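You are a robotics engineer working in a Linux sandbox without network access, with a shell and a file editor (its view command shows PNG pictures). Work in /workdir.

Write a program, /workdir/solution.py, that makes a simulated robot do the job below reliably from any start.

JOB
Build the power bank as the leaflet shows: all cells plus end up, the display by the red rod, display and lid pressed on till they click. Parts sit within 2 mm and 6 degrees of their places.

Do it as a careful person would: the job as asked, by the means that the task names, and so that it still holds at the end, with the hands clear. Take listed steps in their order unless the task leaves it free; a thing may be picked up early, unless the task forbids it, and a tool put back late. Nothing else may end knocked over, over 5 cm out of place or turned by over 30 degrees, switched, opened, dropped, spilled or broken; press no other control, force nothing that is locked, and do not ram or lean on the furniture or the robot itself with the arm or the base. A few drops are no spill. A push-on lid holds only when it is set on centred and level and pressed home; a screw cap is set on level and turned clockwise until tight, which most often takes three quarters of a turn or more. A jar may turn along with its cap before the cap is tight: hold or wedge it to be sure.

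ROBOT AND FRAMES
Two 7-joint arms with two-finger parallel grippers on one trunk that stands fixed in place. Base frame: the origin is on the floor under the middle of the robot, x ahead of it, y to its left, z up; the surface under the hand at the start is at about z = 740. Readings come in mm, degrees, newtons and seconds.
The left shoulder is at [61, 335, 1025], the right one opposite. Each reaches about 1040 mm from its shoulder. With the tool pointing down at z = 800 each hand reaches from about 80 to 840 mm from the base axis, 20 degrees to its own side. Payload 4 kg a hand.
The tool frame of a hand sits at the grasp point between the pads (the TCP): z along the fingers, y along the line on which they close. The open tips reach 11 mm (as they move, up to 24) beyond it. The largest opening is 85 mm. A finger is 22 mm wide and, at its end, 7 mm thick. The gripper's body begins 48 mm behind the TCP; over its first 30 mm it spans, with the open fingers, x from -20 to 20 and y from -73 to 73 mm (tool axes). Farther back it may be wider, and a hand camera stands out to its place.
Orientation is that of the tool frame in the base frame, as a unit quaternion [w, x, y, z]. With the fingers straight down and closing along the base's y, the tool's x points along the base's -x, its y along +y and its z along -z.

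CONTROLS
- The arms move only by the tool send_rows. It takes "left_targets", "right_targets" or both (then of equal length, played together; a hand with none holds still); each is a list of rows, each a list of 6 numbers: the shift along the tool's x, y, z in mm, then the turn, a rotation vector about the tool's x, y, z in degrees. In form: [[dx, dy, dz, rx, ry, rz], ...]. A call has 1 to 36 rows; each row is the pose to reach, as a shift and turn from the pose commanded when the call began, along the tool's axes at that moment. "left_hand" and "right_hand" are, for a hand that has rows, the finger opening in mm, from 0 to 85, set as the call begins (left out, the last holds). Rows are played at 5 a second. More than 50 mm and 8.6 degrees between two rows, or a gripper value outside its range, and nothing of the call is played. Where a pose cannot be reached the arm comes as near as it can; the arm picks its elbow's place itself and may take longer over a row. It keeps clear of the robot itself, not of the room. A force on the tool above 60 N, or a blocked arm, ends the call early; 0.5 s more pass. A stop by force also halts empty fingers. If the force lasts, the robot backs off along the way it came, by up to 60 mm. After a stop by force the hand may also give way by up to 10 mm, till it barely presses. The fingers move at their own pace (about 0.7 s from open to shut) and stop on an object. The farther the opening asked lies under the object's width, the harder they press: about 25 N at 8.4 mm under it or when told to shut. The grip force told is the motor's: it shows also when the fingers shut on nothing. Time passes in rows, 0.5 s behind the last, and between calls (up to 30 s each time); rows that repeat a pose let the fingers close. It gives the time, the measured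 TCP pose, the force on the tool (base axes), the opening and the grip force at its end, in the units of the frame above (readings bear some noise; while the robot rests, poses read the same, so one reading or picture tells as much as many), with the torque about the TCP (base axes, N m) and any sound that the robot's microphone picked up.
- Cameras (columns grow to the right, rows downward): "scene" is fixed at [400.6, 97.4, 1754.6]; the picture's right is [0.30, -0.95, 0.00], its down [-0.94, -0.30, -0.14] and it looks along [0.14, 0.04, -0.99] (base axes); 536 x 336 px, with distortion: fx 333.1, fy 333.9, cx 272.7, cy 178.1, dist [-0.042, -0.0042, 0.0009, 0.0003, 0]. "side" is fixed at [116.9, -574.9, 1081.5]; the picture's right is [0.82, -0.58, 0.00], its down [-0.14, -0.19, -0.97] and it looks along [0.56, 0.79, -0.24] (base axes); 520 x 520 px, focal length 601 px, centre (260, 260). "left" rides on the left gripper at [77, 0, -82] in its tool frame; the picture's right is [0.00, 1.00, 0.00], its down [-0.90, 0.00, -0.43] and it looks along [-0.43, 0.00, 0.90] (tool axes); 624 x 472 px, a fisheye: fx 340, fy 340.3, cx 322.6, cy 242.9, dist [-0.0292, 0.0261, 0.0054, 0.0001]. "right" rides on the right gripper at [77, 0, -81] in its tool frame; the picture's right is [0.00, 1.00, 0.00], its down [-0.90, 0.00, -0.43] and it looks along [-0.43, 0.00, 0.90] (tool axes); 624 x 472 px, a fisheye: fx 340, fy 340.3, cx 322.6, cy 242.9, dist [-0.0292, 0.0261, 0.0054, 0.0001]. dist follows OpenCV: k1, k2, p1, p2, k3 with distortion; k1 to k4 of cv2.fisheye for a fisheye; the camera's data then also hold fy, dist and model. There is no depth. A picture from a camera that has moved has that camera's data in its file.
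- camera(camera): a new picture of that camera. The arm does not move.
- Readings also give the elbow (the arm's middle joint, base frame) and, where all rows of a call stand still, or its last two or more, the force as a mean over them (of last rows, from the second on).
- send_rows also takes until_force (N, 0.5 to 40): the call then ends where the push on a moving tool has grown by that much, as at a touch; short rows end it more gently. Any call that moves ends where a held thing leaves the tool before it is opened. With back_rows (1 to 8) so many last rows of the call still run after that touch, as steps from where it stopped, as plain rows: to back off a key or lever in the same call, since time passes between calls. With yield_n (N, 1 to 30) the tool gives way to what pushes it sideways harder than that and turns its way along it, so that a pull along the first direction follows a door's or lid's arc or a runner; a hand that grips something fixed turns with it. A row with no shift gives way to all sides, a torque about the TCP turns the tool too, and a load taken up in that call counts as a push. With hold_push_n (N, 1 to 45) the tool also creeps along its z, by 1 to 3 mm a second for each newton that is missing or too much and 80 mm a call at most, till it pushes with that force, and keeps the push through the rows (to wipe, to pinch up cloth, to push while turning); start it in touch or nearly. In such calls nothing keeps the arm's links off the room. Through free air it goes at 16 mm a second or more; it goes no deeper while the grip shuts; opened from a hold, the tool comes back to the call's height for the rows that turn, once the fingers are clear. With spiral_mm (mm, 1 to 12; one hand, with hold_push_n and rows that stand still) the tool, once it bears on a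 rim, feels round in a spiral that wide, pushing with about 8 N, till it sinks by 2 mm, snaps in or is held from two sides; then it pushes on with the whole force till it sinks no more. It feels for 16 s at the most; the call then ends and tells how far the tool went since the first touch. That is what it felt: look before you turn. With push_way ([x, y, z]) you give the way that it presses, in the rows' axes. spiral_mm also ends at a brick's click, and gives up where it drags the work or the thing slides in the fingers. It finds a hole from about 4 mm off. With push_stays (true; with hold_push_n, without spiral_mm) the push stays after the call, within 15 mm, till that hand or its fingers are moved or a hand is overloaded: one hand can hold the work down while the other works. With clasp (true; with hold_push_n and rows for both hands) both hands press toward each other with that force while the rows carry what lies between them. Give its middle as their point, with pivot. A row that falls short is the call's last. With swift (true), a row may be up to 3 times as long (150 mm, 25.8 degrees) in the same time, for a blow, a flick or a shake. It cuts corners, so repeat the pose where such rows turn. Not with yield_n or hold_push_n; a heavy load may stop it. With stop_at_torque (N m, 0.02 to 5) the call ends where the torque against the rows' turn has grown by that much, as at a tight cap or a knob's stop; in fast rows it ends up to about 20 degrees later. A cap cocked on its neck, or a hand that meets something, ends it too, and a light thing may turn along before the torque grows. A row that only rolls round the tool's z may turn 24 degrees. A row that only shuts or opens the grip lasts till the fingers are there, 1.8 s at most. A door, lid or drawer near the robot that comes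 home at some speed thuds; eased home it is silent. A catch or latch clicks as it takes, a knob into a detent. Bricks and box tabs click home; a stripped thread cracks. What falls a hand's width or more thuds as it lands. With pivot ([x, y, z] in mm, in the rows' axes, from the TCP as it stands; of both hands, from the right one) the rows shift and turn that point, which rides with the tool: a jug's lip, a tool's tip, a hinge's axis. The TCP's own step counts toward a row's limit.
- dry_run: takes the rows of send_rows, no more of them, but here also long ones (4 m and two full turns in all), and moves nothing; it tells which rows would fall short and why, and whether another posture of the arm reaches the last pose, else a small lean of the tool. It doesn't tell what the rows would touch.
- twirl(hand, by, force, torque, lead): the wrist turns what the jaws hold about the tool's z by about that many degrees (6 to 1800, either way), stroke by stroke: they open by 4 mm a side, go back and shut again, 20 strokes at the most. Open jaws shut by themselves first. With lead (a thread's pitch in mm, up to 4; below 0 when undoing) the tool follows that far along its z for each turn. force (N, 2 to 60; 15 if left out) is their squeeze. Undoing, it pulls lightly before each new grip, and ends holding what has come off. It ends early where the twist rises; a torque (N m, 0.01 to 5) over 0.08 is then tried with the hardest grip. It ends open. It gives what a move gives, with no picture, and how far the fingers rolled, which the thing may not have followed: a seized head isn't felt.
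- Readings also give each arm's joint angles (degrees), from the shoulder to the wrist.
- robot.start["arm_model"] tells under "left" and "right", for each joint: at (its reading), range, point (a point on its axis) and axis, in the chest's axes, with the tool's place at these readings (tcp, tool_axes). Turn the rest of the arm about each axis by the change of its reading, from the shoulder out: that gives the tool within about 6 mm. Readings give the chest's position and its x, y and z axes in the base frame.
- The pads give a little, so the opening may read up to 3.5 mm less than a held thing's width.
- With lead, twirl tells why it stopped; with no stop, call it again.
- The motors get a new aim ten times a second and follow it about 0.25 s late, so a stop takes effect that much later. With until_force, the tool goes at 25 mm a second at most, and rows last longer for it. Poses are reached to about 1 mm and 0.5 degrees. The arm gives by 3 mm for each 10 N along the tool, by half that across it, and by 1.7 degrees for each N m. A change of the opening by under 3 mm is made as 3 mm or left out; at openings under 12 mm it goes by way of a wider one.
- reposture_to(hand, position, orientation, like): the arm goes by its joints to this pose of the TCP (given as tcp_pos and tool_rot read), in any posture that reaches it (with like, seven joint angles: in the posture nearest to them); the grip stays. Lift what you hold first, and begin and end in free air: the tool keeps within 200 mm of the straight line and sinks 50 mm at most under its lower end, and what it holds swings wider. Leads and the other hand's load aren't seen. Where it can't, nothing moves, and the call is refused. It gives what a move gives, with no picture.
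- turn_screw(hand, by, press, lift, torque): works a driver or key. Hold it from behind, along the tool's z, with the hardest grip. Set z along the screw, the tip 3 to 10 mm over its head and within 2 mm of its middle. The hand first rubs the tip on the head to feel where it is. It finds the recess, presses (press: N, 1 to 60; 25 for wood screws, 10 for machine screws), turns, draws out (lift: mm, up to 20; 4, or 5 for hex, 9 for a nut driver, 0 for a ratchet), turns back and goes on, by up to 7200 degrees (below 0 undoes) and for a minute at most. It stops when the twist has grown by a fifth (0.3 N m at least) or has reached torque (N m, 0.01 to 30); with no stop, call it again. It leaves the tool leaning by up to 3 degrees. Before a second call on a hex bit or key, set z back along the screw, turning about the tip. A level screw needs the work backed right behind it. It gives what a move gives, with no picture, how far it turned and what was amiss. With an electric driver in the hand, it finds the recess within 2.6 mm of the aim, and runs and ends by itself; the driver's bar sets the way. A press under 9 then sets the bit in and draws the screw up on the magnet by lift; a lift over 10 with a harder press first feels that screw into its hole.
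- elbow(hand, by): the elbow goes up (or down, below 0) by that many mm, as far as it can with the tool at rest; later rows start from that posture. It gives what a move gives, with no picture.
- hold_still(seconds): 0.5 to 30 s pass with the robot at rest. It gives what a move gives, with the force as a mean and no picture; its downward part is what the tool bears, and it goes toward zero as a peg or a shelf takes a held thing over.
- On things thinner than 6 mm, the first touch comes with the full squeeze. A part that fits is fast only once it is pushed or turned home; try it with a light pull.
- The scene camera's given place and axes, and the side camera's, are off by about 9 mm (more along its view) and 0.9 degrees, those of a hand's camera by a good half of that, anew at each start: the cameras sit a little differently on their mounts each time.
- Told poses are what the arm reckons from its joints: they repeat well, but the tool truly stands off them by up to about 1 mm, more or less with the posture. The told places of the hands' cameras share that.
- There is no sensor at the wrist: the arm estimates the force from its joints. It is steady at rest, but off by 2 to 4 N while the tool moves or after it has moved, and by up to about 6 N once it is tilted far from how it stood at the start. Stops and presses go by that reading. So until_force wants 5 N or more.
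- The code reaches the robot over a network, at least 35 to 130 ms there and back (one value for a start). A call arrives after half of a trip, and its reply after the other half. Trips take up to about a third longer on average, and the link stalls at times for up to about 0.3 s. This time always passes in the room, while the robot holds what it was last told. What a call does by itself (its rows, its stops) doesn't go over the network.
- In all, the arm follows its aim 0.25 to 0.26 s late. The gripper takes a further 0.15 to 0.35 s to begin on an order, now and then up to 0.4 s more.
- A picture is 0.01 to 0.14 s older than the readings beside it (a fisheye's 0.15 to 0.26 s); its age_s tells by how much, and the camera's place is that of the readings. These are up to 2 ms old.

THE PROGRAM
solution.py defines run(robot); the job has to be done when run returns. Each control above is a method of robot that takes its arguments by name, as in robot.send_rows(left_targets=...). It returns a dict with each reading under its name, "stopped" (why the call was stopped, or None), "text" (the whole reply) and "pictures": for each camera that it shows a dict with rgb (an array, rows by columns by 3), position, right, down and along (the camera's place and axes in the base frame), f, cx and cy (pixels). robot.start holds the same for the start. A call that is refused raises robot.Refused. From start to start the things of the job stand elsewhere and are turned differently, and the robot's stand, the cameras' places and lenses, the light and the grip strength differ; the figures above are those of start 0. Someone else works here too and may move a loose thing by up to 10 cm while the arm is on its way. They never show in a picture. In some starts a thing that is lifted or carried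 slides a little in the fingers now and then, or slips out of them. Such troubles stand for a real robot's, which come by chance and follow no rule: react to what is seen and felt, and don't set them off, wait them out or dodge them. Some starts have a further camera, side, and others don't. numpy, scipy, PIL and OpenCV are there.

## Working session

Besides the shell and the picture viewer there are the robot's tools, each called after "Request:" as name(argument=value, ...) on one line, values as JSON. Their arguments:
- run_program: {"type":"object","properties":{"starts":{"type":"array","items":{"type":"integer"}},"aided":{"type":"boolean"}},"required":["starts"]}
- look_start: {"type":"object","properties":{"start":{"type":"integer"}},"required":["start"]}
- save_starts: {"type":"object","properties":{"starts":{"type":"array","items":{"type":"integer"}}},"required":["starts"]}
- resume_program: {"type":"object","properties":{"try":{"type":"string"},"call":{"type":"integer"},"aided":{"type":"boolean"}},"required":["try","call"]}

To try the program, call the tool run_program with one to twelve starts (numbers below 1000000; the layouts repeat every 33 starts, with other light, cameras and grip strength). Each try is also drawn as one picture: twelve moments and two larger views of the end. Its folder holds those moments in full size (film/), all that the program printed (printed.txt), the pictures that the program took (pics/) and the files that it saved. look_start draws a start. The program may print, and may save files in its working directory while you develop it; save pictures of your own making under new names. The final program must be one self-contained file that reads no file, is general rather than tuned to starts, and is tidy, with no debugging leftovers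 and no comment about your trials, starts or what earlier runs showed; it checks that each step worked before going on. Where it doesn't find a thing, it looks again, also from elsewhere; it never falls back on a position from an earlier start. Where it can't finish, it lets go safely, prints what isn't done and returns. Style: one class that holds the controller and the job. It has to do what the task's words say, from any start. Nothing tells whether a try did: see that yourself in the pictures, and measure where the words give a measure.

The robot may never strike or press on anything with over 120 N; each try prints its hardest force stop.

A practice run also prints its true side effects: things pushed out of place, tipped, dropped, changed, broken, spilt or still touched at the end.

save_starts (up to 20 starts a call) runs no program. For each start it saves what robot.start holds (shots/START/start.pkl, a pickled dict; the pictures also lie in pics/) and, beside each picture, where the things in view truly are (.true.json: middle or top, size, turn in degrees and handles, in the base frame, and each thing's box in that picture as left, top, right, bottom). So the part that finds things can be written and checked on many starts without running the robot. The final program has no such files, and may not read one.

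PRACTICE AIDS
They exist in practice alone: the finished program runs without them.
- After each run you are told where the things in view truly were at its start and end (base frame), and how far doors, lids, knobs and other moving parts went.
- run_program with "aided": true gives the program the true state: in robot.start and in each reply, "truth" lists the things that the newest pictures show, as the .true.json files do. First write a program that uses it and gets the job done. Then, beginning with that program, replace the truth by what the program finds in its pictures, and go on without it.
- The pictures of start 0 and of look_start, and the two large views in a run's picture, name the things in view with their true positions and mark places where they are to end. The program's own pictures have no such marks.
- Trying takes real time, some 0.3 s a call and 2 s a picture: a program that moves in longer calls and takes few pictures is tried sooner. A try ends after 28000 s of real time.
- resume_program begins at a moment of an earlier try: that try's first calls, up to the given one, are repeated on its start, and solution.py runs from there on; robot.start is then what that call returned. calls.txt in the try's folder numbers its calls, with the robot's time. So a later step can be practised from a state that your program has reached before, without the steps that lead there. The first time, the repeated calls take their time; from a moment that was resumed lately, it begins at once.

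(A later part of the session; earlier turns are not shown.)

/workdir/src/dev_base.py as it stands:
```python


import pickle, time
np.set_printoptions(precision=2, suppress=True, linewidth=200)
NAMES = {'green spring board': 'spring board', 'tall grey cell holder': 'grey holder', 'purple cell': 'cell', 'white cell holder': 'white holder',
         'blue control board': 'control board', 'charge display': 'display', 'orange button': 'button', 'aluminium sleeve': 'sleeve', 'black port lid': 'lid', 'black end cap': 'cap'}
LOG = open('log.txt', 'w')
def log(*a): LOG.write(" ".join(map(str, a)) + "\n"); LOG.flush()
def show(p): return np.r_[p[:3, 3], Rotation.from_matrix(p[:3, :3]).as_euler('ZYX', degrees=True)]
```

```bash
cd /workdir; ls; wc -l src/*.py tools/*; cat tools/mk.sh; cat src/p1_base.py
```

```text
pics
runs
shots
solution.py
src
start0
tools
view
     9 src/dev_base.py
    68 src/dev_log.py
    83 src/dev_m1.py
    11 src/dev_r.py
    18 src/dev_s.py
   275 src/p1_base.py
    70 src/p1b_search.py
   164 src/p2_parts.py
    96 src/p2b_find.py
    60 src/p2c_hold.py
   289 src/p3_ctl.py
   106 src/p4_job.py
   238 src/p5_exec.py
    37 tools/base.py
    57 tools/cal17.pkl
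    28 tools/cal2.py
    31 tools/cal3.py
    20 tools/cal4.py
    42 tools/cam.py
    37 tools/det.py
    12 tools/ed.py
   138 tools/efit.py
    15 tools/ex1.py
    35 tools/ex2.py
    34 tools/ex3.py
    22 tools/ex4.py
     2 tools/k.sh
    13 tools/kin.py
    12 tools/lay.py
    12 tools/lay2.py
     8 tools/leaf.py
     1 tools/lg.sh
    31 tools/lib.py
    23 tools/m_cal.py
    18 tools/m_jig.py
    16 tools/m_ortho.py
    23 tools/m_parts.py
    11 tools/m_res.py
    12 tools/map.py
     1 tools/mk.sh
    26 tools/mont.py
     6 tools/mounts.pkl
    33 tools/pl.py
    22 tools/stock.py
    12 tools/t.py
  2277 total
cd /workdir/src; cat p1_base.py p1b_search.py p2_parts.py p2b_find.py p2c_hold.py p3_ctl.py p4_job.py p5_exec.py dev_base.py dev_log.py "$@" > ../solution.py; python3 -c "import ast;ast.parse(open('/workdir/solution.py').read())"; date
"""Builds the power bank of the leaflet, part by part, guided by the hand cameras.

Poses are 4 x 4 matrices in mm. A part's frame has its origin in the middle of its
underside, z up and +x toward the end that belongs at the red rod.
"""
import functools
import itertools
from types import SimpleNamespace

import cv2
import numpy as np
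from numpy.linalg import inv, norm
from scipy.optimize import least_squares, linprog
from scipy.spatial.transform import Rotation


# ---------------------------------------------------------------- poses

def frame(xyz=(0, 0, 0), yaw=0.0, pitch=0.0, roll=0.0):
    pose = np.eye(4)
    pose[:3, :3] = Rotation.from_euler("ZYX", [yaw, pitch, roll], degrees=True).as_matrix()
    pose[:3, 3] = xyz
    return pose


def shift(x=0.0, y=0.0, z=0.0):
    pose = np.eye(4)
    pose[:3, 3] = x, y, z
    return pose


def from_row(row):
    """Pose of a shift and a rotation vector in degrees."""
    pose = shift(*row[:3])
    pose[:3, :3] = cv2.Rodrigues(np.radians(np.asarray(row[3:], float)))[0]
    return pose


def to_row(pose):
    return np.r_[pose[:3, 3], Rotation.from_matrix(pose[:3, :3]).as_rotvec(degrees=True)]


def apply(pose, points):
    return np.asarray(points, float) @ pose[:3, :3].T + pose[:3, 3]


def heading(pose):
    """Direction of a frame's x axis seen from above, robust to any lean of that axis."""
    return np.degrees(np.arctan2(-pose[0, 1], pose[1, 1]))


def lean(pose):
    return np.degrees(np.arccos(np.clip(abs(pose[2, 2]), 0, 1)))


def wrap(angle):
    return (angle + 180) % 360 - 180


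def pointing(xyz, yaw, tilt=0.0, roll=0.0):
    """Tool pose with the camera looking toward yaw and the fingers tilted that way."""
    return frame(xyz, yaw, -tilt, roll) @ np.diag([-1.0, 1.0, -1.0, 1.0])


# ---------------------------------------------------------------- the gripper

MOUNT = frame((77, 0, -81.5), pitch=-25.5) @ frame(yaw=90)
WRIST = 309.5
UPPER_ARM, FOREARM, REACH = 420.8, 314.3, 718
BENCH = 740


def tip_length(opening):
    """How far the finger tips stand beyond the TCP."""
    return -33 + np.sqrt(57.5 ** 2 - (opening / 2 - 5.7) ** 2)


def hand_boxes(opening):
    """Boxes (low corner, high corner) round the camera, the body and both fingers, in the tool frame."""
    half, tip = opening / 2, tip_length(opening)
    knuckle = 63 + 0.25 * half
    boxes = [((45, -25, -115), (102, 25, -66)), ((-45, -45, -200), (45, 45, -78)),
             ((-20, -knuckle, -100), (20, knuckle, tip - 80)), ((-20, -40, -80), (20, 40, -48))]
    for width, outer, back, front in ((11, half + 7.5, 16, 0), (11, half + 14, 38, 16), (20, half + 33, 55, 38),
                                      (20, (half + 35 + knuckle) / 2, 68, 55), (20, knuckle - 4, 80, 68)):
        boxes.append(((-width, half, tip - back), (width, outer, tip - front)))
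        boxes.append(((-width, -outer, tip - back), (width, -half, tip - front)))
    return np.array(boxes, float)


# ---------------------------------------------------------------- shapes

def slab(x, half_x, half_y, radius, low, high, edges=""):
    """A prism with rounded corners. Letters of edges: t top outline, b bottom outline,
    s upright silhouette, h rim of a hole, o hides what lies behind it."""
    return SimpleNamespace(x=x, half=np.array([half_x, half_y], float), radius=radius,
                           low=low, high=high, edges=edges)


def disc(x, radius, low, high, edges=""):
    return slab(x, radius, radius, radius, low, high, edges)


def outline(prism, spacing=1.5):
    """Points and outward normals round a prism, seen from above."""
    straight = prism.half - prism.radius
    count = max(2, int(np.ceil(2 * prism.radius / spacing)))
    points, normals = [], []
    for quarter, signs in enumerate(((1, 1), (-1, 1), (-1, -1), (1, -1))):
        angles = np.pi / 2 * (quarter + (np.arange(count) + 0.5) / count)
        arc = np.c_[np.cos(angles), np.sin(angles)]
        along = quarter % 2
        steps = int(2 * straight[along] / spacing)
        normal = np.eye(2)[1 - along] * signs[1 - along]
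        side = np.tile(normal * prism.half, (steps, 1))
        side[:, along] = straight[along] * (2 * (np.arange(steps) + 0.5) / max(steps, 1) - 1)
        points += [straight * signs + prism.radius * arc, side]
        normals += [arc, np.tile(normal, (steps, 1))]
    return np.vstack(points) + (prism.x, 0), np.vstack(normals)


def shape(*prisms):
    """Samples the level edges of the prisms once."""
    rows = []
    for index, prism in enumerate(prisms):
        points, normals = outline(prism)
        for letter, z, up in (("t", prism.high, 1), ("h", prism.high, 1), ("b", prism.low, -1)):
            if letter in prism.edges:
                rows.append(np.c_[points, np.full(len(points), z), normals,
                                  np.tile([up, letter != "h", index], (len(points), 1))])
    rows = np.vstack(rows)
    return SimpleNamespace(prisms=prisms, points=rows[:, :3], normals=rows[:, 3:5],
                           up=rows[:, 5], solid=rows[:, 6] > 0, owner=rows[:, 7])


def box_of(prism):
    return np.array([(prism.x - prism.half[0], -prism.half[1], prism.low),
                     (prism.x + prism.half[0], prism.half[1], prism.high)])


def hidden(points, eye, boxes):
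    """Which of the points the boxes hide from the eye."""
    way = eye - points
    way[np.abs(way) < 1e-9] = 1e-9
    first, second = ((np.reshape(boxes, (-1, 2, 3))[:, corner, None] - points) / way for corner in (0, 1))
    enter, leave = np.minimum(first, second).max(2), np.maximum(first, second).min(2)
    return ((enter < leave) & (leave > 0) & (enter < 1)).any(0)


def visible_edges(model, eye):
    """Points, tangents and prism numbers of the edges that an eye in the part's frame sees."""
    facing = np.sum(model.normals * (eye[:2] - model.points[:, :2]), 1) > 0
    seen = (facing & model.solid) | (model.up * (eye[2] - model.points[:, 2]) > 0)
    points, owners = [model.points[seen]], [model.owner[seen]]
    tangents = [np.c_[-model.normals[seen, 1], model.normals[seen, 0], np.zeros(seen.sum())]]
    for index, prism in enumerate(model.prisms):
        if "s" not in prism.edges:
            continue
        heights = np.arange(prism.low + 0.75, prism.high, 1.5)
        for sx, sy, side in itertools.product((1, -1), repeat=3):
            centre = (prism.half - prism.radius) * (sx, sy) + (prism.x, 0)
            dx, dy = eye[:2] - centre
            ratio = prism.radius / max(np.hypot(dx, dy), 1e-6)
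            angle = np.arctan2(dy, dx) + side * np.arccos(min(ratio, 1))
            normal = np.array([np.cos(angle), np.sin(angle)])
            if ratio < 1 and normal[0] * sx > 0 and normal[1] * sy > 0:
                points.append(np.c_[np.tile(centre + prism.radius * normal, (len(heights), 1)), heights])
                tangents.append(np.tile([0, 0, 1.0], (len(heights), 1)))
                owners.append(np.full(len(heights), index))
    points, tangents, owners = np.vstack(points), np.vstack(tangents), np.concatenate(owners)
    seen = np.ones(len(points), bool)
    for index, prism in enumerate(model.prisms):
        if "o" in prism.edges:
            seen &= (owners == index) | ~hidden(points, eye, box_of(prism) + [[0.15], [-0.15]])
    return points[seen], tangents[seen], owners[seen]


# ---------------------------------------------------------------- edge fitting

def project(view, points):
    """Pixels of points in the camera's frame (a fisheye)."""
    fx, fy, cx, cy, k1, k2, k3, k4 = view.lens
    radius = np.hypot(points[..., 0], points[..., 1]) + 1e-9
    angle = np.arctan2(radius, points[..., 2])
    square = angle * angle
    scale = angle * (1 + square * (k1 + square * (k2 + square * (k3 + square * k4)))) / radius
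    return np.stack([fx * points[..., 0] * scale + cx, fy * points[..., 1] * scale + cy], -1)


def in_sight(view, points, blockers=()):
    """Which base-frame points lie in the picture, clear of the hand and of (pose, box) blockers."""
    pixels = project(view, apply(inv(view.camera), points))
    rows, columns = view.image.shape[:2]
    seen = ((pixels > 6) & (pixels < (columns - 7, rows - 7))).all(1)
    for pose, boxes in ((view.tool, view.hand_boxes), *blockers):
        back = inv(pose)
        seen[seen] = ~hidden(apply(back, points[seen]), apply(back, view.camera[:3, 3]), boxes)
    return seen


def nearest_edge(image, pixels, normals, reach):
    """Offset along each normal to the likeliest edge within reach, and that edge's contrast."""
    steps = np.arange(-reach - 1, reach + 1.01, 0.5)
    across = normals[:, ::-1] * (-1, 1)
    profile = 0
    for side in (-1, 0, 1):
        at = ((pixels + side * across)[:, None] + steps[:, None] * normals[:, None]).astype(np.float32)
        profile = profile + cv2.remap(image, at, None, cv2.INTER_CUBIC, borderMode=cv2.BORDER_REPLICATE) / 3
    slope, steps = norm(profile[:, 2:] - profile[:, :-2], axis=2), steps[2:-2]
    before, middle, after = slope[:, :-2], slope[:, 1:-1], slope[:, 2:]
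    merit = ((middle >= before) & (middle > after)) * np.sqrt(middle) * np.exp(-(steps / reach) ** 2)
    best = np.arange(len(pixels)), merit.argmax(1)
    bend = np.minimum(before[best] - 2 * middle[best] + after[best], -1e-6)
    offsets = steps[best[1]] + 0.5 * np.clip(0.5 * (before[best] - after[best]) / bend, -0.5, 0.5)
    return offsets, np.where(merit[best] > 0, middle[best], 0)


def match(view, model, pose, reach, blockers):
    """Pairs the model's visible edge points with edges in the picture."""
    to_camera = inv(view.camera) @ pose
    points, tangents, owners = visible_edges(model, inv(to_camera)[:3, 3])
    seen = in_sight(view, apply(pose, points), blockers)
    if seen.sum() < 4:
        return None
    points, tangents = points[seen], tangents[seen]
    pixels = project(view, apply(to_camera, points))
    along = project(view, apply(to_camera, points + 0.1 * tangents)) - pixels
    normals = along[:, ::-1] * (1, -1) / (norm(along, axis=1, keepdims=True) + 1e-12)
    offsets, contrast = nearest_edge(view.image, pixels, normals, reach)
    pull = np.stack([np.sum((project(view, apply(to_camera, points + 0.01 * axis)) - pixels) * normals, 1)
                     for axis in np.eye(3)], 1) / 0.01
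    return SimpleNamespace(view=view, points=points, owners=owners[seen], pixels=pixels, normals=normals,
                           offsets=offsets, contrast=contrast, weights=np.clip(contrast / 25, 0, 1) ** 2,
                           jacobian=np.c_[pull, np.radians(np.cross(points, pull))])


def fit(views, model, guess, spread, reaches=(4, 3, 3, 2, 2), blockers=(), pivot=(0, 0, 0), start=None):
    """Draws a model onto the edges in the views, beginning at the guess or at a start near it.

    spread tells how far the guess may be off at the pivot, as a row in the part's frame. The
    result has the pose and its score: the share of visible edge points that lie on an edge.
    """
    lever = np.eye(6)
    lever[:3, 3:] = np.radians(np.cross(pivot, np.eye(3)))
    stiffness = lever.T @ np.diag(1 / np.square(np.asarray(spread, float))) @ lever
    pose = guess if start is None else start
    for reach in reaches:
        matches = [m for m in (match(view, model, pose, reach, blockers) for view in views) if m]
        if not matches:
            return SimpleNamespace(pose=guess, score=0.0, matches=[])
        jacobian, offsets, weights, contrast = (
            np.concatenate([getattr(m, name) for m in matches])
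            for name in ("jacobian", "offsets", "weights", "contrast"))
        strayed, step = to_row(inv(guess) @ pose), np.zeros(6)
        for scale in reach / np.array([2, 3, 5, 6]):
            trust = weights / (1 + ((offsets - jacobian @ step) / scale) ** 2) ** 2
            step = np.linalg.solve(jacobian.T @ (jacobian * trust[:, None]) + stiffness,
                                   jacobian.T @ (trust * offsets) - stiffness @ strayed)
        pose = pose @ from_row(step)
    on_edge = np.exp(-((offsets - jacobian @ step) / 0.8) ** 2) * np.clip(contrast / 12, 0, 1)
    return SimpleNamespace(pose=pose, score=on_edge.mean(), matches=matches, guess=guess, spread=spread)


def improved(found, views, model, hops, blockers=()):
    """Hops a fit off look-alike edges for as long as that raises its score."""
    while found.score > 0.3:
        other = max((fit(views, model, found.guess, found.spread, (3, 2, 2), blockers,
                         start=found.pose @ shift(*(sign * np.array(hop))))
                     for hop in hops for sign in (1, -1)), key=lambda other: other.score)
        if other.score < found.score + 0.02:
            break
        found = other
    return found
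```

```bash
cd /workdir; cat src/p1b_search.py; cat src/p2_parts.py
```

```text
# ---------------------------------------------------------------- searching from above

def tint(colours):
    """Red and blue against green, as shares of the brightness."""
    return (colours[..., ::2] - colours[..., 1:2]) / (colours.sum(-1, keepdims=True) + 30)


def overhead(views, centre, half, step):
    """The views laid onto the level of centre and blended: edge directions and tint for each cell."""
    xs, ys = (centre[k] + step * np.arange(-int(half[k] / step), int(half[k] / step) + 1) for k in (0, 1))
    grid = np.stack(np.broadcast_arrays(xs[None], ys[:, None], centre[2]), -1)
    total, weights = 0, 0
    for view in views:
        coarse = grid[::4, ::4]
        rays = view.camera[:3, 3] - coarse
        weight = np.clip(rays[..., 2] / norm(rays, axis=-1) - 0.55, 0, 1) ** 2
        weight *= in_sight(view, coarse.reshape(-1, 3)).reshape(weight.shape)
        if not weight.any():
            continue
        weight = cv2.resize(cv2.erode(weight, np.ones((3, 3))), grid.shape[1::-1])[..., None]
        pixels = project(view, apply(inv(view.camera), grid)).astype(np.float32)
        colours = cv2.remap(cv2.GaussianBlur(view.image, (0, 0), 0.45 * step), pixels, None, cv2.INTER_LINEAR)
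        dx, dy = (cv2.Sobel(np.log(colours + 25), cv2.CV_32F, k, 1 - k) / 8 for k in (1, 0))
        direction = np.stack([dx * dx - dy * dy, 2 * dx * dy], -1).sum(2)
        direction /= (dx * dx + dy * dy).sum(2, keepdims=True) + 0.06 ** 2
        total, weights = total + weight * np.dstack([direction, tint(colours)]), weights + weight
    blend = np.zeros((len(ys), len(xs), 4)) + total / (weights + 1e-3)
    return SimpleNamespace(grid=grid, step=step, maps=cv2.GaussianBlur(blend.astype(np.float32), (0, 0), 0.7))


def scan(plan, points, normals, yaws):
    """How well an outline fits the plan's edges at each cell, at its best yaw, and that yaw."""
    size = int(norm(points, axis=1).max() / plan.step) + 2
    padded = np.pad(plan.maps[..., :2], ((size, size), (size, size), (0, 0)))
    best, best_yaw = np.full(plan.grid.shape[:2], -1.0), np.zeros(plan.grid.shape[:2])
    for yaw in yaws:
        turn = frame(yaw=yaw)[:2, :2]
        cells = np.rint(points @ turn.T / plan.step).astype(int) + size
        angles = 2 * (np.arctan2(normals[:, 1], normals[:, 0]) + np.radians(yaw))
        kernel = np.zeros((2 * size + 1, 2 * size + 1, 2), np.float32)
        np.add.at(kernel, (cells[:, 1], cells[:, 0]), np.c_[np.cos(angles), np.sin(angles)] / len(points))
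        score = cv2.matchTemplate(padded, kernel, cv2.TM_CCORR)
        best_yaw[score > best] = yaw
        best = np.maximum(best, score)
    return best, best_yaw


def peaks(plan, score, yaws, count, apart):
    """The best places of a scan that lie apart, as (score, pose)."""
    score, found = score.copy(), []
    for _ in range(count):
        cell = np.unravel_index(score.argmax(), score.shape)
        found.append((score[cell], frame(plan.grid[cell], yaws[cell])))
        cv2.circle(score, (int(cell[1]), int(cell[0])), int(apart / plan.step), -1, -1)
    return found


def colours_at(views, points):
    """Colours of base-frame points in the views that show them."""
    samples = [np.empty((0, 3))]
    for view in views:
        shown = points[in_sight(view, points)]
        columns, rows = np.rint(project(view, apply(inv(view.camera), shown))).astype(int).T
        samples.append(view.image[rows, columns])
    return np.vstack(samples)


def tint_at(views, points):
    samples = colours_at(views, points)
    return tint(np.median(samples, 0)) if len(samples) else np.zeros(2)


# ---------------------------------------------------------------- the bench, in the jig's frame

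TABLE, MAT, CEILING = -16.5, -10.5, 106
ROD = 65.5
PITCH = 20.8
BORES = PITCH * np.arange(-2.5, 3)

JIG_FRAME = [slab(0, 83, 24.6, 2.5, -10, 0, "t"), slab(0, 73.1, 14.6, 0.2, -5, 0, "h")]
RODS = [disc(x, 1.55, 4, 82, "s") for x in (-ROD, ROD)]
JIG = shape(*JIG_FRAME, *RODS)
RISERS = [(shift(y=110), slab(215, 50, 6.5, 0, MAT, -3.5)), (shift(y=52), slab(215, 50, 6.5, 0, MAT, -3.5))]
GROUND = [(shift(), slab(0, 2000, 2000, 0, -60, TABLE)), (shift(y=55), slab(0, 340, 160, 0, -60, MAT)), *RISERS]
RINGS = [(shift(y=y), disc(x, 13.2, MAT, 0)) for x in (160, 215, 270) for y in (-5, -60)]
RING_BOXES = np.array([apply(pose, box_of(ring)) for pose, ring in RINGS])
FIXTURES = [
    (shift(), JIG_FRAME[0]), (shift(), slab(0, 71.5, 13.1, 8.5, 0, 4.2)),
    *[(shift(), disc(x, 2.5, 0, 85)) for x in (-ROD, ROD)],
    *RINGS,
    (shift(y=209), slab(0, 40, 9, 0, MAT, 23)),                                           # sign
    (frame((0, 236, TABLE), roll=-28) @ shift(y=10), slab(-12, 252, 10, 0, 0, 320)),        # leaflet
    (shift(y=98), slab(-525, 150, 45, 0, TABLE, 20)),                                    # charger
    (shift(y=-45), slab(-550, 152, 68, 0, TABLE, -11))]                                   # cables


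def ground_under(spot, half):
    """Points all over a foot of that half size, and the ground's height under them at a spot."""
    foot = np.array(list(itertools.product(np.linspace(-1, 1, 29), np.linspace(-1, 1, 9), [0]))) * (*half, 1)
    points, heights = apply(frame(spot[:3, 3], heading(spot)), foot), np.full(len(foot), TABLE)
    for pose, prism in GROUND:
        heights[(np.abs(points[:, :2] - pose[:2, 3] - (prism.x, 0)) <= prism.half).all(1)] = prism.high
    return foot, heights


def settled(spot, half):
    """The ways in which a flat foot of that half size can come to rest at a spot, as poses."""
    foot, heights = ground_under(spot, half)
    planes = {(height, 0, 0) for height in heights if np.mean(heights == height) > 0.4}
    if np.ptp(heights):
        planes |= {tuple(linprog((1, x, y), -np.c_[np.ones(len(foot)), foot[:, :2]], -heights,
                                 bounds=(None, None)).x.round(3))
                   for x, y in np.array([(0.08, 0), (-0.08, 0), (0, 0.3), (0, -0.3)]) * half}
    return [frame((*spot[:2, 3], z), heading(spot), -np.degrees(along), np.degrees(across))
            for z, along, across in planes]


def solids(obstacles):
    """Packs (pose, prism) pairs into arrays."""
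    return SimpleNamespace(
        centres=np.array([apply(pose, box_of(prism).mean(0)) for pose, prism in obstacles]),
        axes=np.array([pose[:3, :3].T for pose, _ in obstacles]),
        cores=np.array([(*(prism.half - prism.radius), (prism.high - prism.low) / 2) for _, prism in obstacles]),
        radii=np.array([prism.radius for _, prism in obstacles]))


def clearance(pose, boxes, packed):
    """Least gap between boxes that ride with the pose and the solids, by separating axes."""
    own = np.broadcast_to(pose[:3, :3].T, packed.axes.shape)
    crossed = np.cross(packed.axes[:, :, None], own[:, None]).reshape(-1, 9, 3) + (0, 0, 1e-6)
    axes = np.concatenate([packed.axes, own, crossed / norm(crossed, axis=2, keepdims=True)], 1)
    shares = np.abs(axes @ packed.axes.transpose(0, 2, 1))
    theirs = (shares * packed.cores[:, None]).sum(2) + packed.radii[:, None] * norm(shares[..., :2], axis=2)
    ours = np.abs(axes @ pose[:3, :3]) @ (boxes[:, 1] - boxes[:, 0]).T / 2
    apart = np.abs(axes @ apply(pose, boxes.mean(1)).T - axes @ packed.centres[..., None])
    return (apart - ours - theirs[..., None]).max(1).min()


GROUND_SOLIDS = solids(GROUND)


# ---------------------------------------------------------------- the parts

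def rod_holes(z):
    return [disc(x, 2.1, 0, z, "h") for x in (-ROD, ROD)]


def resting(body, pitch=0, roll=0):
    """A way to lie: the part's pose over the middle of its foot, and the foot's half size."""
    turn = frame(pitch=pitch, roll=roll) @ shift(z=-body.high / 2)
    spans = np.abs(turn[:3, :3]) @ (*body.half, body.high / 2)
    foot = np.maximum(spans[:2] - (0.3, 0.95 if abs(pitch) == 90 else 0) * np.array(body.radius), 0.5)
    return SimpleNamespace(pose=shift(z=spans[2]) @ turn, foot=foot, upright=not (pitch or roll))


def grip_of(width, tip, span, length, offsets=(0,), pose=shift(), tilts=(0, 15, 30, 45, 60), max_tilt=30):
    """A way to take a part by two faces that are width apart and 2 * length long.

    tip is the usual height of the finger tips on the part and span the heights that they may have;
    pose places the grip, offsets move it along the faces and tilts lean the hand; max_tilt is
    the most that the hand may lean while it fits the part, below 0 for a grip that only moves it.
    """
    return SimpleNamespace(width=width, tip=tip, span=span, length=length, offsets=offsets,
                           pose=pose, tilts=tilts, max_tilt=max_tilt)


def kind_of(name, prisms, colour, grips, lying=(), directed=False):
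    """A kind of part: colour is its tint, lying its other ways to lie; directed if its ends differ."""
    body = prisms[0]
    return SimpleNamespace(
        name=name, model=shape(*prisms), body=body, colour=np.array(colour), grips=grips, directed=directed,
        round=body.half[0] == body.radius, repeating=any(prism.x == BORES[0] for prism in prisms),
        solids=[body] + [prism for prism in prisms[1:] if "o" in prism.edges],
        rests=[resting(body, *angles) for angles in ((), *lying)])


NEUTRAL = (-0.02, -0.03)
ALONG = (0, -18, 18, -36, 36)
SPRING_BOARD = kind_of(
    "spring board", [slab(0, 70, 11, 7.4, 0, 1.6, "t"), *rod_holes(1.6), *[disc(x, 6.4, 0, 1.6, "h") for x in BORES]],
    (-0.25, -0.21), [grip_of(22, -3.5, (-5.8, -2), 60, ALONG)])
GREY_HOLDER = kind_of(
    "grey holder", [slab(0, 70.5, 12, 7.6, 0, 18, "tbs"), *rod_holes(18), *[disc(x, 9.5, 0, 18, "h") for x in BORES]],
    NEUTRAL, [grip_of(24, 5, (2, 11), 60, ALONG)])
CELL = kind_of(
    "cell", [disc(0, 9.1, 0, 65), disc(0, 9.05, 1, 64, "tbs"), disc(0, 7.4, 0, 65, "h"), disc(0, 3.3, 0, 65, "h")],
    (0.12, 0.22), [grip_of(18.2, 42, (20, 55), 0),
                   grip_of(18.2, 26, (20, 55), 0, (-3, 3), tilts=(45, 60, 90), max_tilt=-1)], [(90, 0)])
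WHITE_HOLDER = kind_of(
    "white holder", [slab(0, 70.5, 12, 7.55, 0, 12, "tbs"), *rod_holes(12), *[disc(x, 4.5, 0, 12, "h") for x in BORES]],
    NEUTRAL, [grip_of(24, 2.5, (2, 7), 60, ALONG)])
CONTROL_BOARD = kind_of(
    "control board", [slab(0, 70, 11, 7.4, 0, 1.6, "t"), *rod_holes(1.6),
                      *[slab(x, 7.4, 3.7, 0.2, 1.6, 13.3, "to") for x in (-44, -22)],
                      slab(12, 4.5, 4.5, 0.2, 1.6, 5.2, "to"), slab(42, 13, 5.9, 0.2, 1.6, 5.1, "tbo")],
    (-0.11, 0.2), [grip_of(7.4, 3.8, (2.8, 8), 17, (0, -11, 11), shift(x=-33))], directed=True)
DISPLAY = kind_of(
    "display", [slab(0, 15, 8, 0.3, 0, 8, "bs"), slab(0, 14.25, 7.15, 0.2, 0, 8, "h"),
                slab(-1.2, 10.75, 4.65, 0.2, 0, 8, "h"), slab(10.4, 1, 1.85, 0.2, 0, 8, "h"),
                *[slab(x, 1.85, 2.65, 0.2, 0, 8, "h") for x in (-8.25, -3.65, 0.9, 5.5)]],
    (-0.04, 0), [grip_of(16, 2.2, (2, 4.5), 14, (0, -8, 8), max_tilt=15),
                 grip_of(30, 2, (2, 4.5), 6, (0, -5, 5), frame(yaw=90), max_tilt=-1)], directed=True)
BUTTON = kind_of(
    "button", [disc(0, 6, 1.5, 10.5, "tso"), disc(0, 7.3, 0, 1.5, "b")],
    (0.26, -0.2), [grip_of(12, 2.8, (2, 6), 0, (0, -6, 6), max_tilt=15),
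                   grip_of(12, -3.5, (-4, 7.5), 0, (-2.5, 2.5), tilts=(45,), max_tilt=-1),
                   grip_of(10.5, -4, (-6, 0), 0, (0, -6, 6), frame((0, 0, 5.25), roll=90), (0,), -1)], [(96, 0)])
SLEEVE = kind_of(
    "sleeve", [slab(0, 73, 14.6, 10, 0, 88, "tbs"), slab(0, 71.5, 13.1, 8.5, 0, 88, "h")],
    (-0.07, -0.06), [grip_of(29.2, 63, (40, 75), 60, ALONG)], [(0, 90)])
LID = kind_of(
    "lid", [slab(0, 73, 14.55, 10.2, 6.5, 9, "tbo"), *[slab(x, 8, 4.2, 0.2, 0, 9, "h") for x in (-44, -22)],
            disc(12, 6.8, 0, 9, "h"), slab(42, 15.8, 8.6, 0.2, 0, 9, "h")],
    NEUTRAL, [grip_of(29, 4.5, (2, 4.5), 60, ALONG[:3], max_tilt=0),
              grip_of(29, 2, (2, 5), 60, ALONG, max_tilt=-1)], directed=True)


def step_of(kind, x, z, entry, touch, on=None, drop=0, clicks=False):
    """A step of the leaflet: the part's seat in the jig, the height at which it first meets the stack,
    where on it the finger tips may press, the part that it is aligned with, how far above its seat it is let go."""
    return SimpleNamespace(kind=kind, pose=shift(x, 0, z), entry=entry, touch=touch, on=on, drop=drop, clicks=clicks)


STEPS = [
    step_of(SPRING_BOARD, 0, 4.2, 84, shift(z=4.6), drop=5),
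    step_of(GREY_HOLDER, 0, 5.9, 84, shift(z=18)),
    *[step_of(CELL, x, 8.8, 24, frame((0, 0, 65), 90), on=GREY_HOLDER) for x in BORES],
    step_of(WHITE_HOLDER, 0, 64, 84, shift(z=12)),
    step_of(CONTROL_BOARD, 0, 75.7, 84, shift(-33, 0, 13.3)),
    step_of(DISPLAY, 42, 81.3, 85, shift(z=8), on=CONTROL_BOARD, drop=0.7, clicks=True),
    step_of(BUTTON, 12, 80.7, 85, None, on=CONTROL_BOARD),
    step_of(SLEEVE, 0, 0, 86, shift(-7, -16, 88), on=CONTROL_BOARD),
    step_of(LID, 0, 82, 90, shift(-7, 0, 9), on=SLEEVE, drop=2, clicks=True)]
NUDGES = ((-1, 0, 0), (1, 0, 0), (-1, 1.2, 0), (-1, -1.2, 0), (1, 0, 1.2), (1, 0, -1.2))
```

```bash
cd /workdir; cat src/p2b_find.py src/p2c_hold.py
```

```text
# ---------------------------------------------------------------- recognising parts

def nearest_views(views, point, count=3):
    showing = [view for view in views if in_sight(view, point[None])[0]]
    return sorted(showing, key=lambda view: norm(view.camera[:3, 3] - point))[:count]


def off_tint(tints, colour):
    """How far tints are from a colour, which glare may have paled."""
    share = np.clip(tints @ colour / (colour @ colour), 0.55, 1)
    return norm(tints - share[..., None] * colour, axis=-1)


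def off_colour(views, kind, pose):
    inside = itertools.product(*[np.linspace(low, high, count + 2)[1:-1]
                                 for low, high, count in zip(*box_of(kind.body), (15, 5, 3))])
    return off_tint(tint_at(views, apply(pose, list(inside))), kind.colour)


def end_contrast(views, pose):
    """How patterned a cell's end is in its best view: the plus end has a button, the other is a plain disc."""
    face = apply(pose, [(r * np.cos(angle), r * np.sin(angle), 65)
                        for r in (1.5, 3, 4.7) for angle in np.arange(12) * np.pi / 6])
    for view in sorted(views, key=lambda view: norm(view.camera[:3, 3] - face[0])):
        eye, shades = view.camera[:3, 3] - face[0], colours_at([view], face).sum(1)
        if len(shades) == len(face) and eye @ pose[:3, 2] > 0.35 * norm(eye):
            return shades.std() / shades.mean()
    return 0.12


def examine(views, kind, rest, spot, blockers=(), earlier=()):
    """The part that rests about at a spot, fitted both ways round where its ends differ."""
    axes = np.abs(rest.pose[:3, :3].T)
    spread = np.r_[axes @ (3, 3, 0.4), axes @ (0.5, 0.3, 3)]
    best = None
    for turn in (0, 180) if kind.directed or (kind is BUTTON and not rest.upright) else (0,):
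        for ground in settled(spot @ frame(yaw=turn), rest.foot):
            slack = np.r_[1, 1, 3, 8, 5, 1] if lean(ground) > 0.5 else 1
            found = fit(views, kind.model, ground @ rest.pose, spread * slack, (6, 4, 3, 3, 2, 2), blockers)
            if best is None or found.score > best.score:
                best = found
    hops = [axes @ (1.5, 0, 0), axes @ (0, 1.5, 0)] + [(PITCH, 0, 0)] * kind.repeating
    best = improved(best, views, kind.model, hops, blockers)
    spot = best.pose @ inv(rest.pose)
    seen_in = [*views, *earlier]
    if kind is CELL and not rest.upright:
        spot = max((spot, spot @ frame(yaw=180)), key=lambda spot: end_contrast(seen_in, spot @ rest.pose))
    return SimpleNamespace(kind=kind, rest=rest, spot=spot, pose=spot @ rest.pose, views=seen_in,
                           score=best.score, stain=off_colour(views, kind, best.pose))


def placed(kind, rest, spot):
    return SimpleNamespace(kind=kind, rest=rest, spot=spot, pose=spot @ rest.pose, views=[])


def search(views, kind, rest, centre, half):
    """Places in a region at which the views may show a part, each with its merit."""
    points, tangents, _ = visible_edges(kind.model, apply(inv(rest.pose), (0, 0, 1e4)))
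    points, tangents = apply(rest.pose, points), tangents @ rest.pose[:3, :3].T
    level = np.median(points[:, 2])
    keep = (np.abs(points[:, 2] - level) < 4) & (np.abs(tangents[:, 2]) < 0.5)
    length = np.ptp(points[:, 0])
    yaws = [0] if kind.round and rest.upright else range(0, 180, int(550 / max(length, 50)))
    found = []
    for floor in (MAT, MAT + 7 if length > 100 and level < 5 else TABLE):
        plan = overhead(views, (*centre, floor - 1 + level), half, 2 if length > 100 else 1.5)
        score, best_yaw = scan(plan, points[keep, :2], tangents[keep][:, [1, 0]] * (1, -1), yaws)
        if norm(kind.colour) > 0.15 and (kind is not CELL or not rest.upright):
            score -= 2 * np.clip(off_tint(cv2.blur(plan.maps[..., 2:], (5, 5)), kind.colour) - 0.07, 0, 0.1)
        for strength, spot in peaks(plan, score, best_yaw, 14 if kind is CELL else 4, 12 + length / 5):
            near = nearest_views(views, spot[:3, 3])
            if strength > 0.15 and near and (np.abs(spot[:2, 3]) > JIG_FRAME[0].half).any():
                part = examine(near, kind, rest, spot)
                part.merit = part.score + strength - 3 * max(0, part.stain - 0.07)
                found += [part] if part.score > 0.4 and part.stain < 0.14 else []
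    return found


def bodies(part):
    return [(part.pose, prism) for prism in part.kind.solids]


def corners_of(pose, box):
    return apply(pose, list(itertools.product(*box.T)))


def top_of(part):
    return max(corners_of(part.pose, box_of(prism))[:, 2].max() for prism in part.kind.solids)


def overlap(first, second):
    """Whether two findings claim the same room."""
    core = box_of(first.kind.body) + [[1], [-1]] * np.array([3, 3, -3])
    return clearance(first.pose, core[None], solids(bodies(second))) < -2


# ---------------------------------------------------------------- ways to hold a part

PAD = np.array(list(itertools.product(np.arange(-11, 11.1, 0.5), [0], np.arange(-30, 0.1, 0.5))))


def holds(kind, final):
    """The ways to hold a kind of part by its outside, best first; if final, only those that can fit it.

    tool is the tool's pose on the part while it is carried, approach its pose as the fingers shut
    and lead the pose from which it comes; twin turns the part into a pose that looks the same.
    """
    ways = []
    for number, grip in enumerate(kind.grips):
        rolls = (0,) if final else (0, -4, 4, -8, 8, -14, 14)
        for offset, tilt in itertools.product(grip.offsets, range(-90, 91, 15)):
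            if abs(tilt) not in grip.tilts or (final and abs(tilt) > grip.max_tilt):
                continue
            height = grip.tip + 11 * abs(np.sin(np.radians(tilt)))
            pad = apply(pointing((offset, 0, height), 0, tilt), PAD)
            lowest = pad[np.abs(pad[:, 0]) < grip.length + 0.3, 2].min(initial=np.inf)
            fingers = pointing((0, 0, 0), 0, tilt) @ shift(z=-tip_length(grip.width))
            for roll, opening in itertools.product(rolls, (grip.width + 14, grip.width + 8)):
                rise = max(0, grip.span[0] - grip.tip + (opening / 2 + 7) * abs(np.sin(np.radians(roll))))
                cost = ((tilt / 22) ** 2 + max(tilt, 0) / 10 + abs(offset) / 9 + abs(roll) * 1.2 + number
                        + (opening < grip.width + 10))
                for yaw in range(0, 360, 15 if kind.round else 180) if lowest + rise <= grip.span[1] else ():
                    tips = grip.pose @ frame(yaw=yaw * kind.directed) @ shift(offset, 0, height + rise)
                    approach = tips @ frame(roll=roll) @ fingers
                    ways.append(SimpleNamespace(
                        name=(number, offset, tilt, yaw * kind.directed), cost=cost, width=grip.width,
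                        opening=opening, roll=roll, drop=max(0, 0.8 - grip.tip), swings=False,
                        tool=tips @ frame(roll=roll / 2 * (kind.body.high < 30)) @ fingers,
                        approach=approach, lead=approach, twin=frame(yaw=0 if kind.directed else yaw)))
    return sorted(ways, key=lambda way: way.cost)


def wall_holds():
    """The ways to pinch a lying sleeve's upper wall through an open end.

    The hand comes in on a slant, and the sleeve swings into line with the fingers as it is lifted.
    """
    ways = []
    for slant, offset, yaw, end in itertools.product((40, 45, 50), (0, -25, 25), (0, 180), (0, 180)):
        wall, fingers = shift(offset, 13.85, 80), pointing((0, 0, -5), yaw) @ shift(z=-tip_length(8))
        approach = wall @ frame(roll=-slant) @ fingers
        ways.append(SimpleNamespace(
            name=(slant, offset, yaw), cost=slant / 5 + abs(offset) / 9, width=1.5, opening=22, roll=0, drop=0,
            swings=True, tool=wall @ fingers, approach=approach, lead=shift(z=22) @ approach,
            twin=frame((0, 0, 44), pitch=end) @ shift(z=-44)))
    return ways


def without(parts, part):
    return [other for other in parts if other is not part]


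def cheapest(plans):
    return min(filter(None, plans), key=lambda plan: plan.cost, default=None)
```

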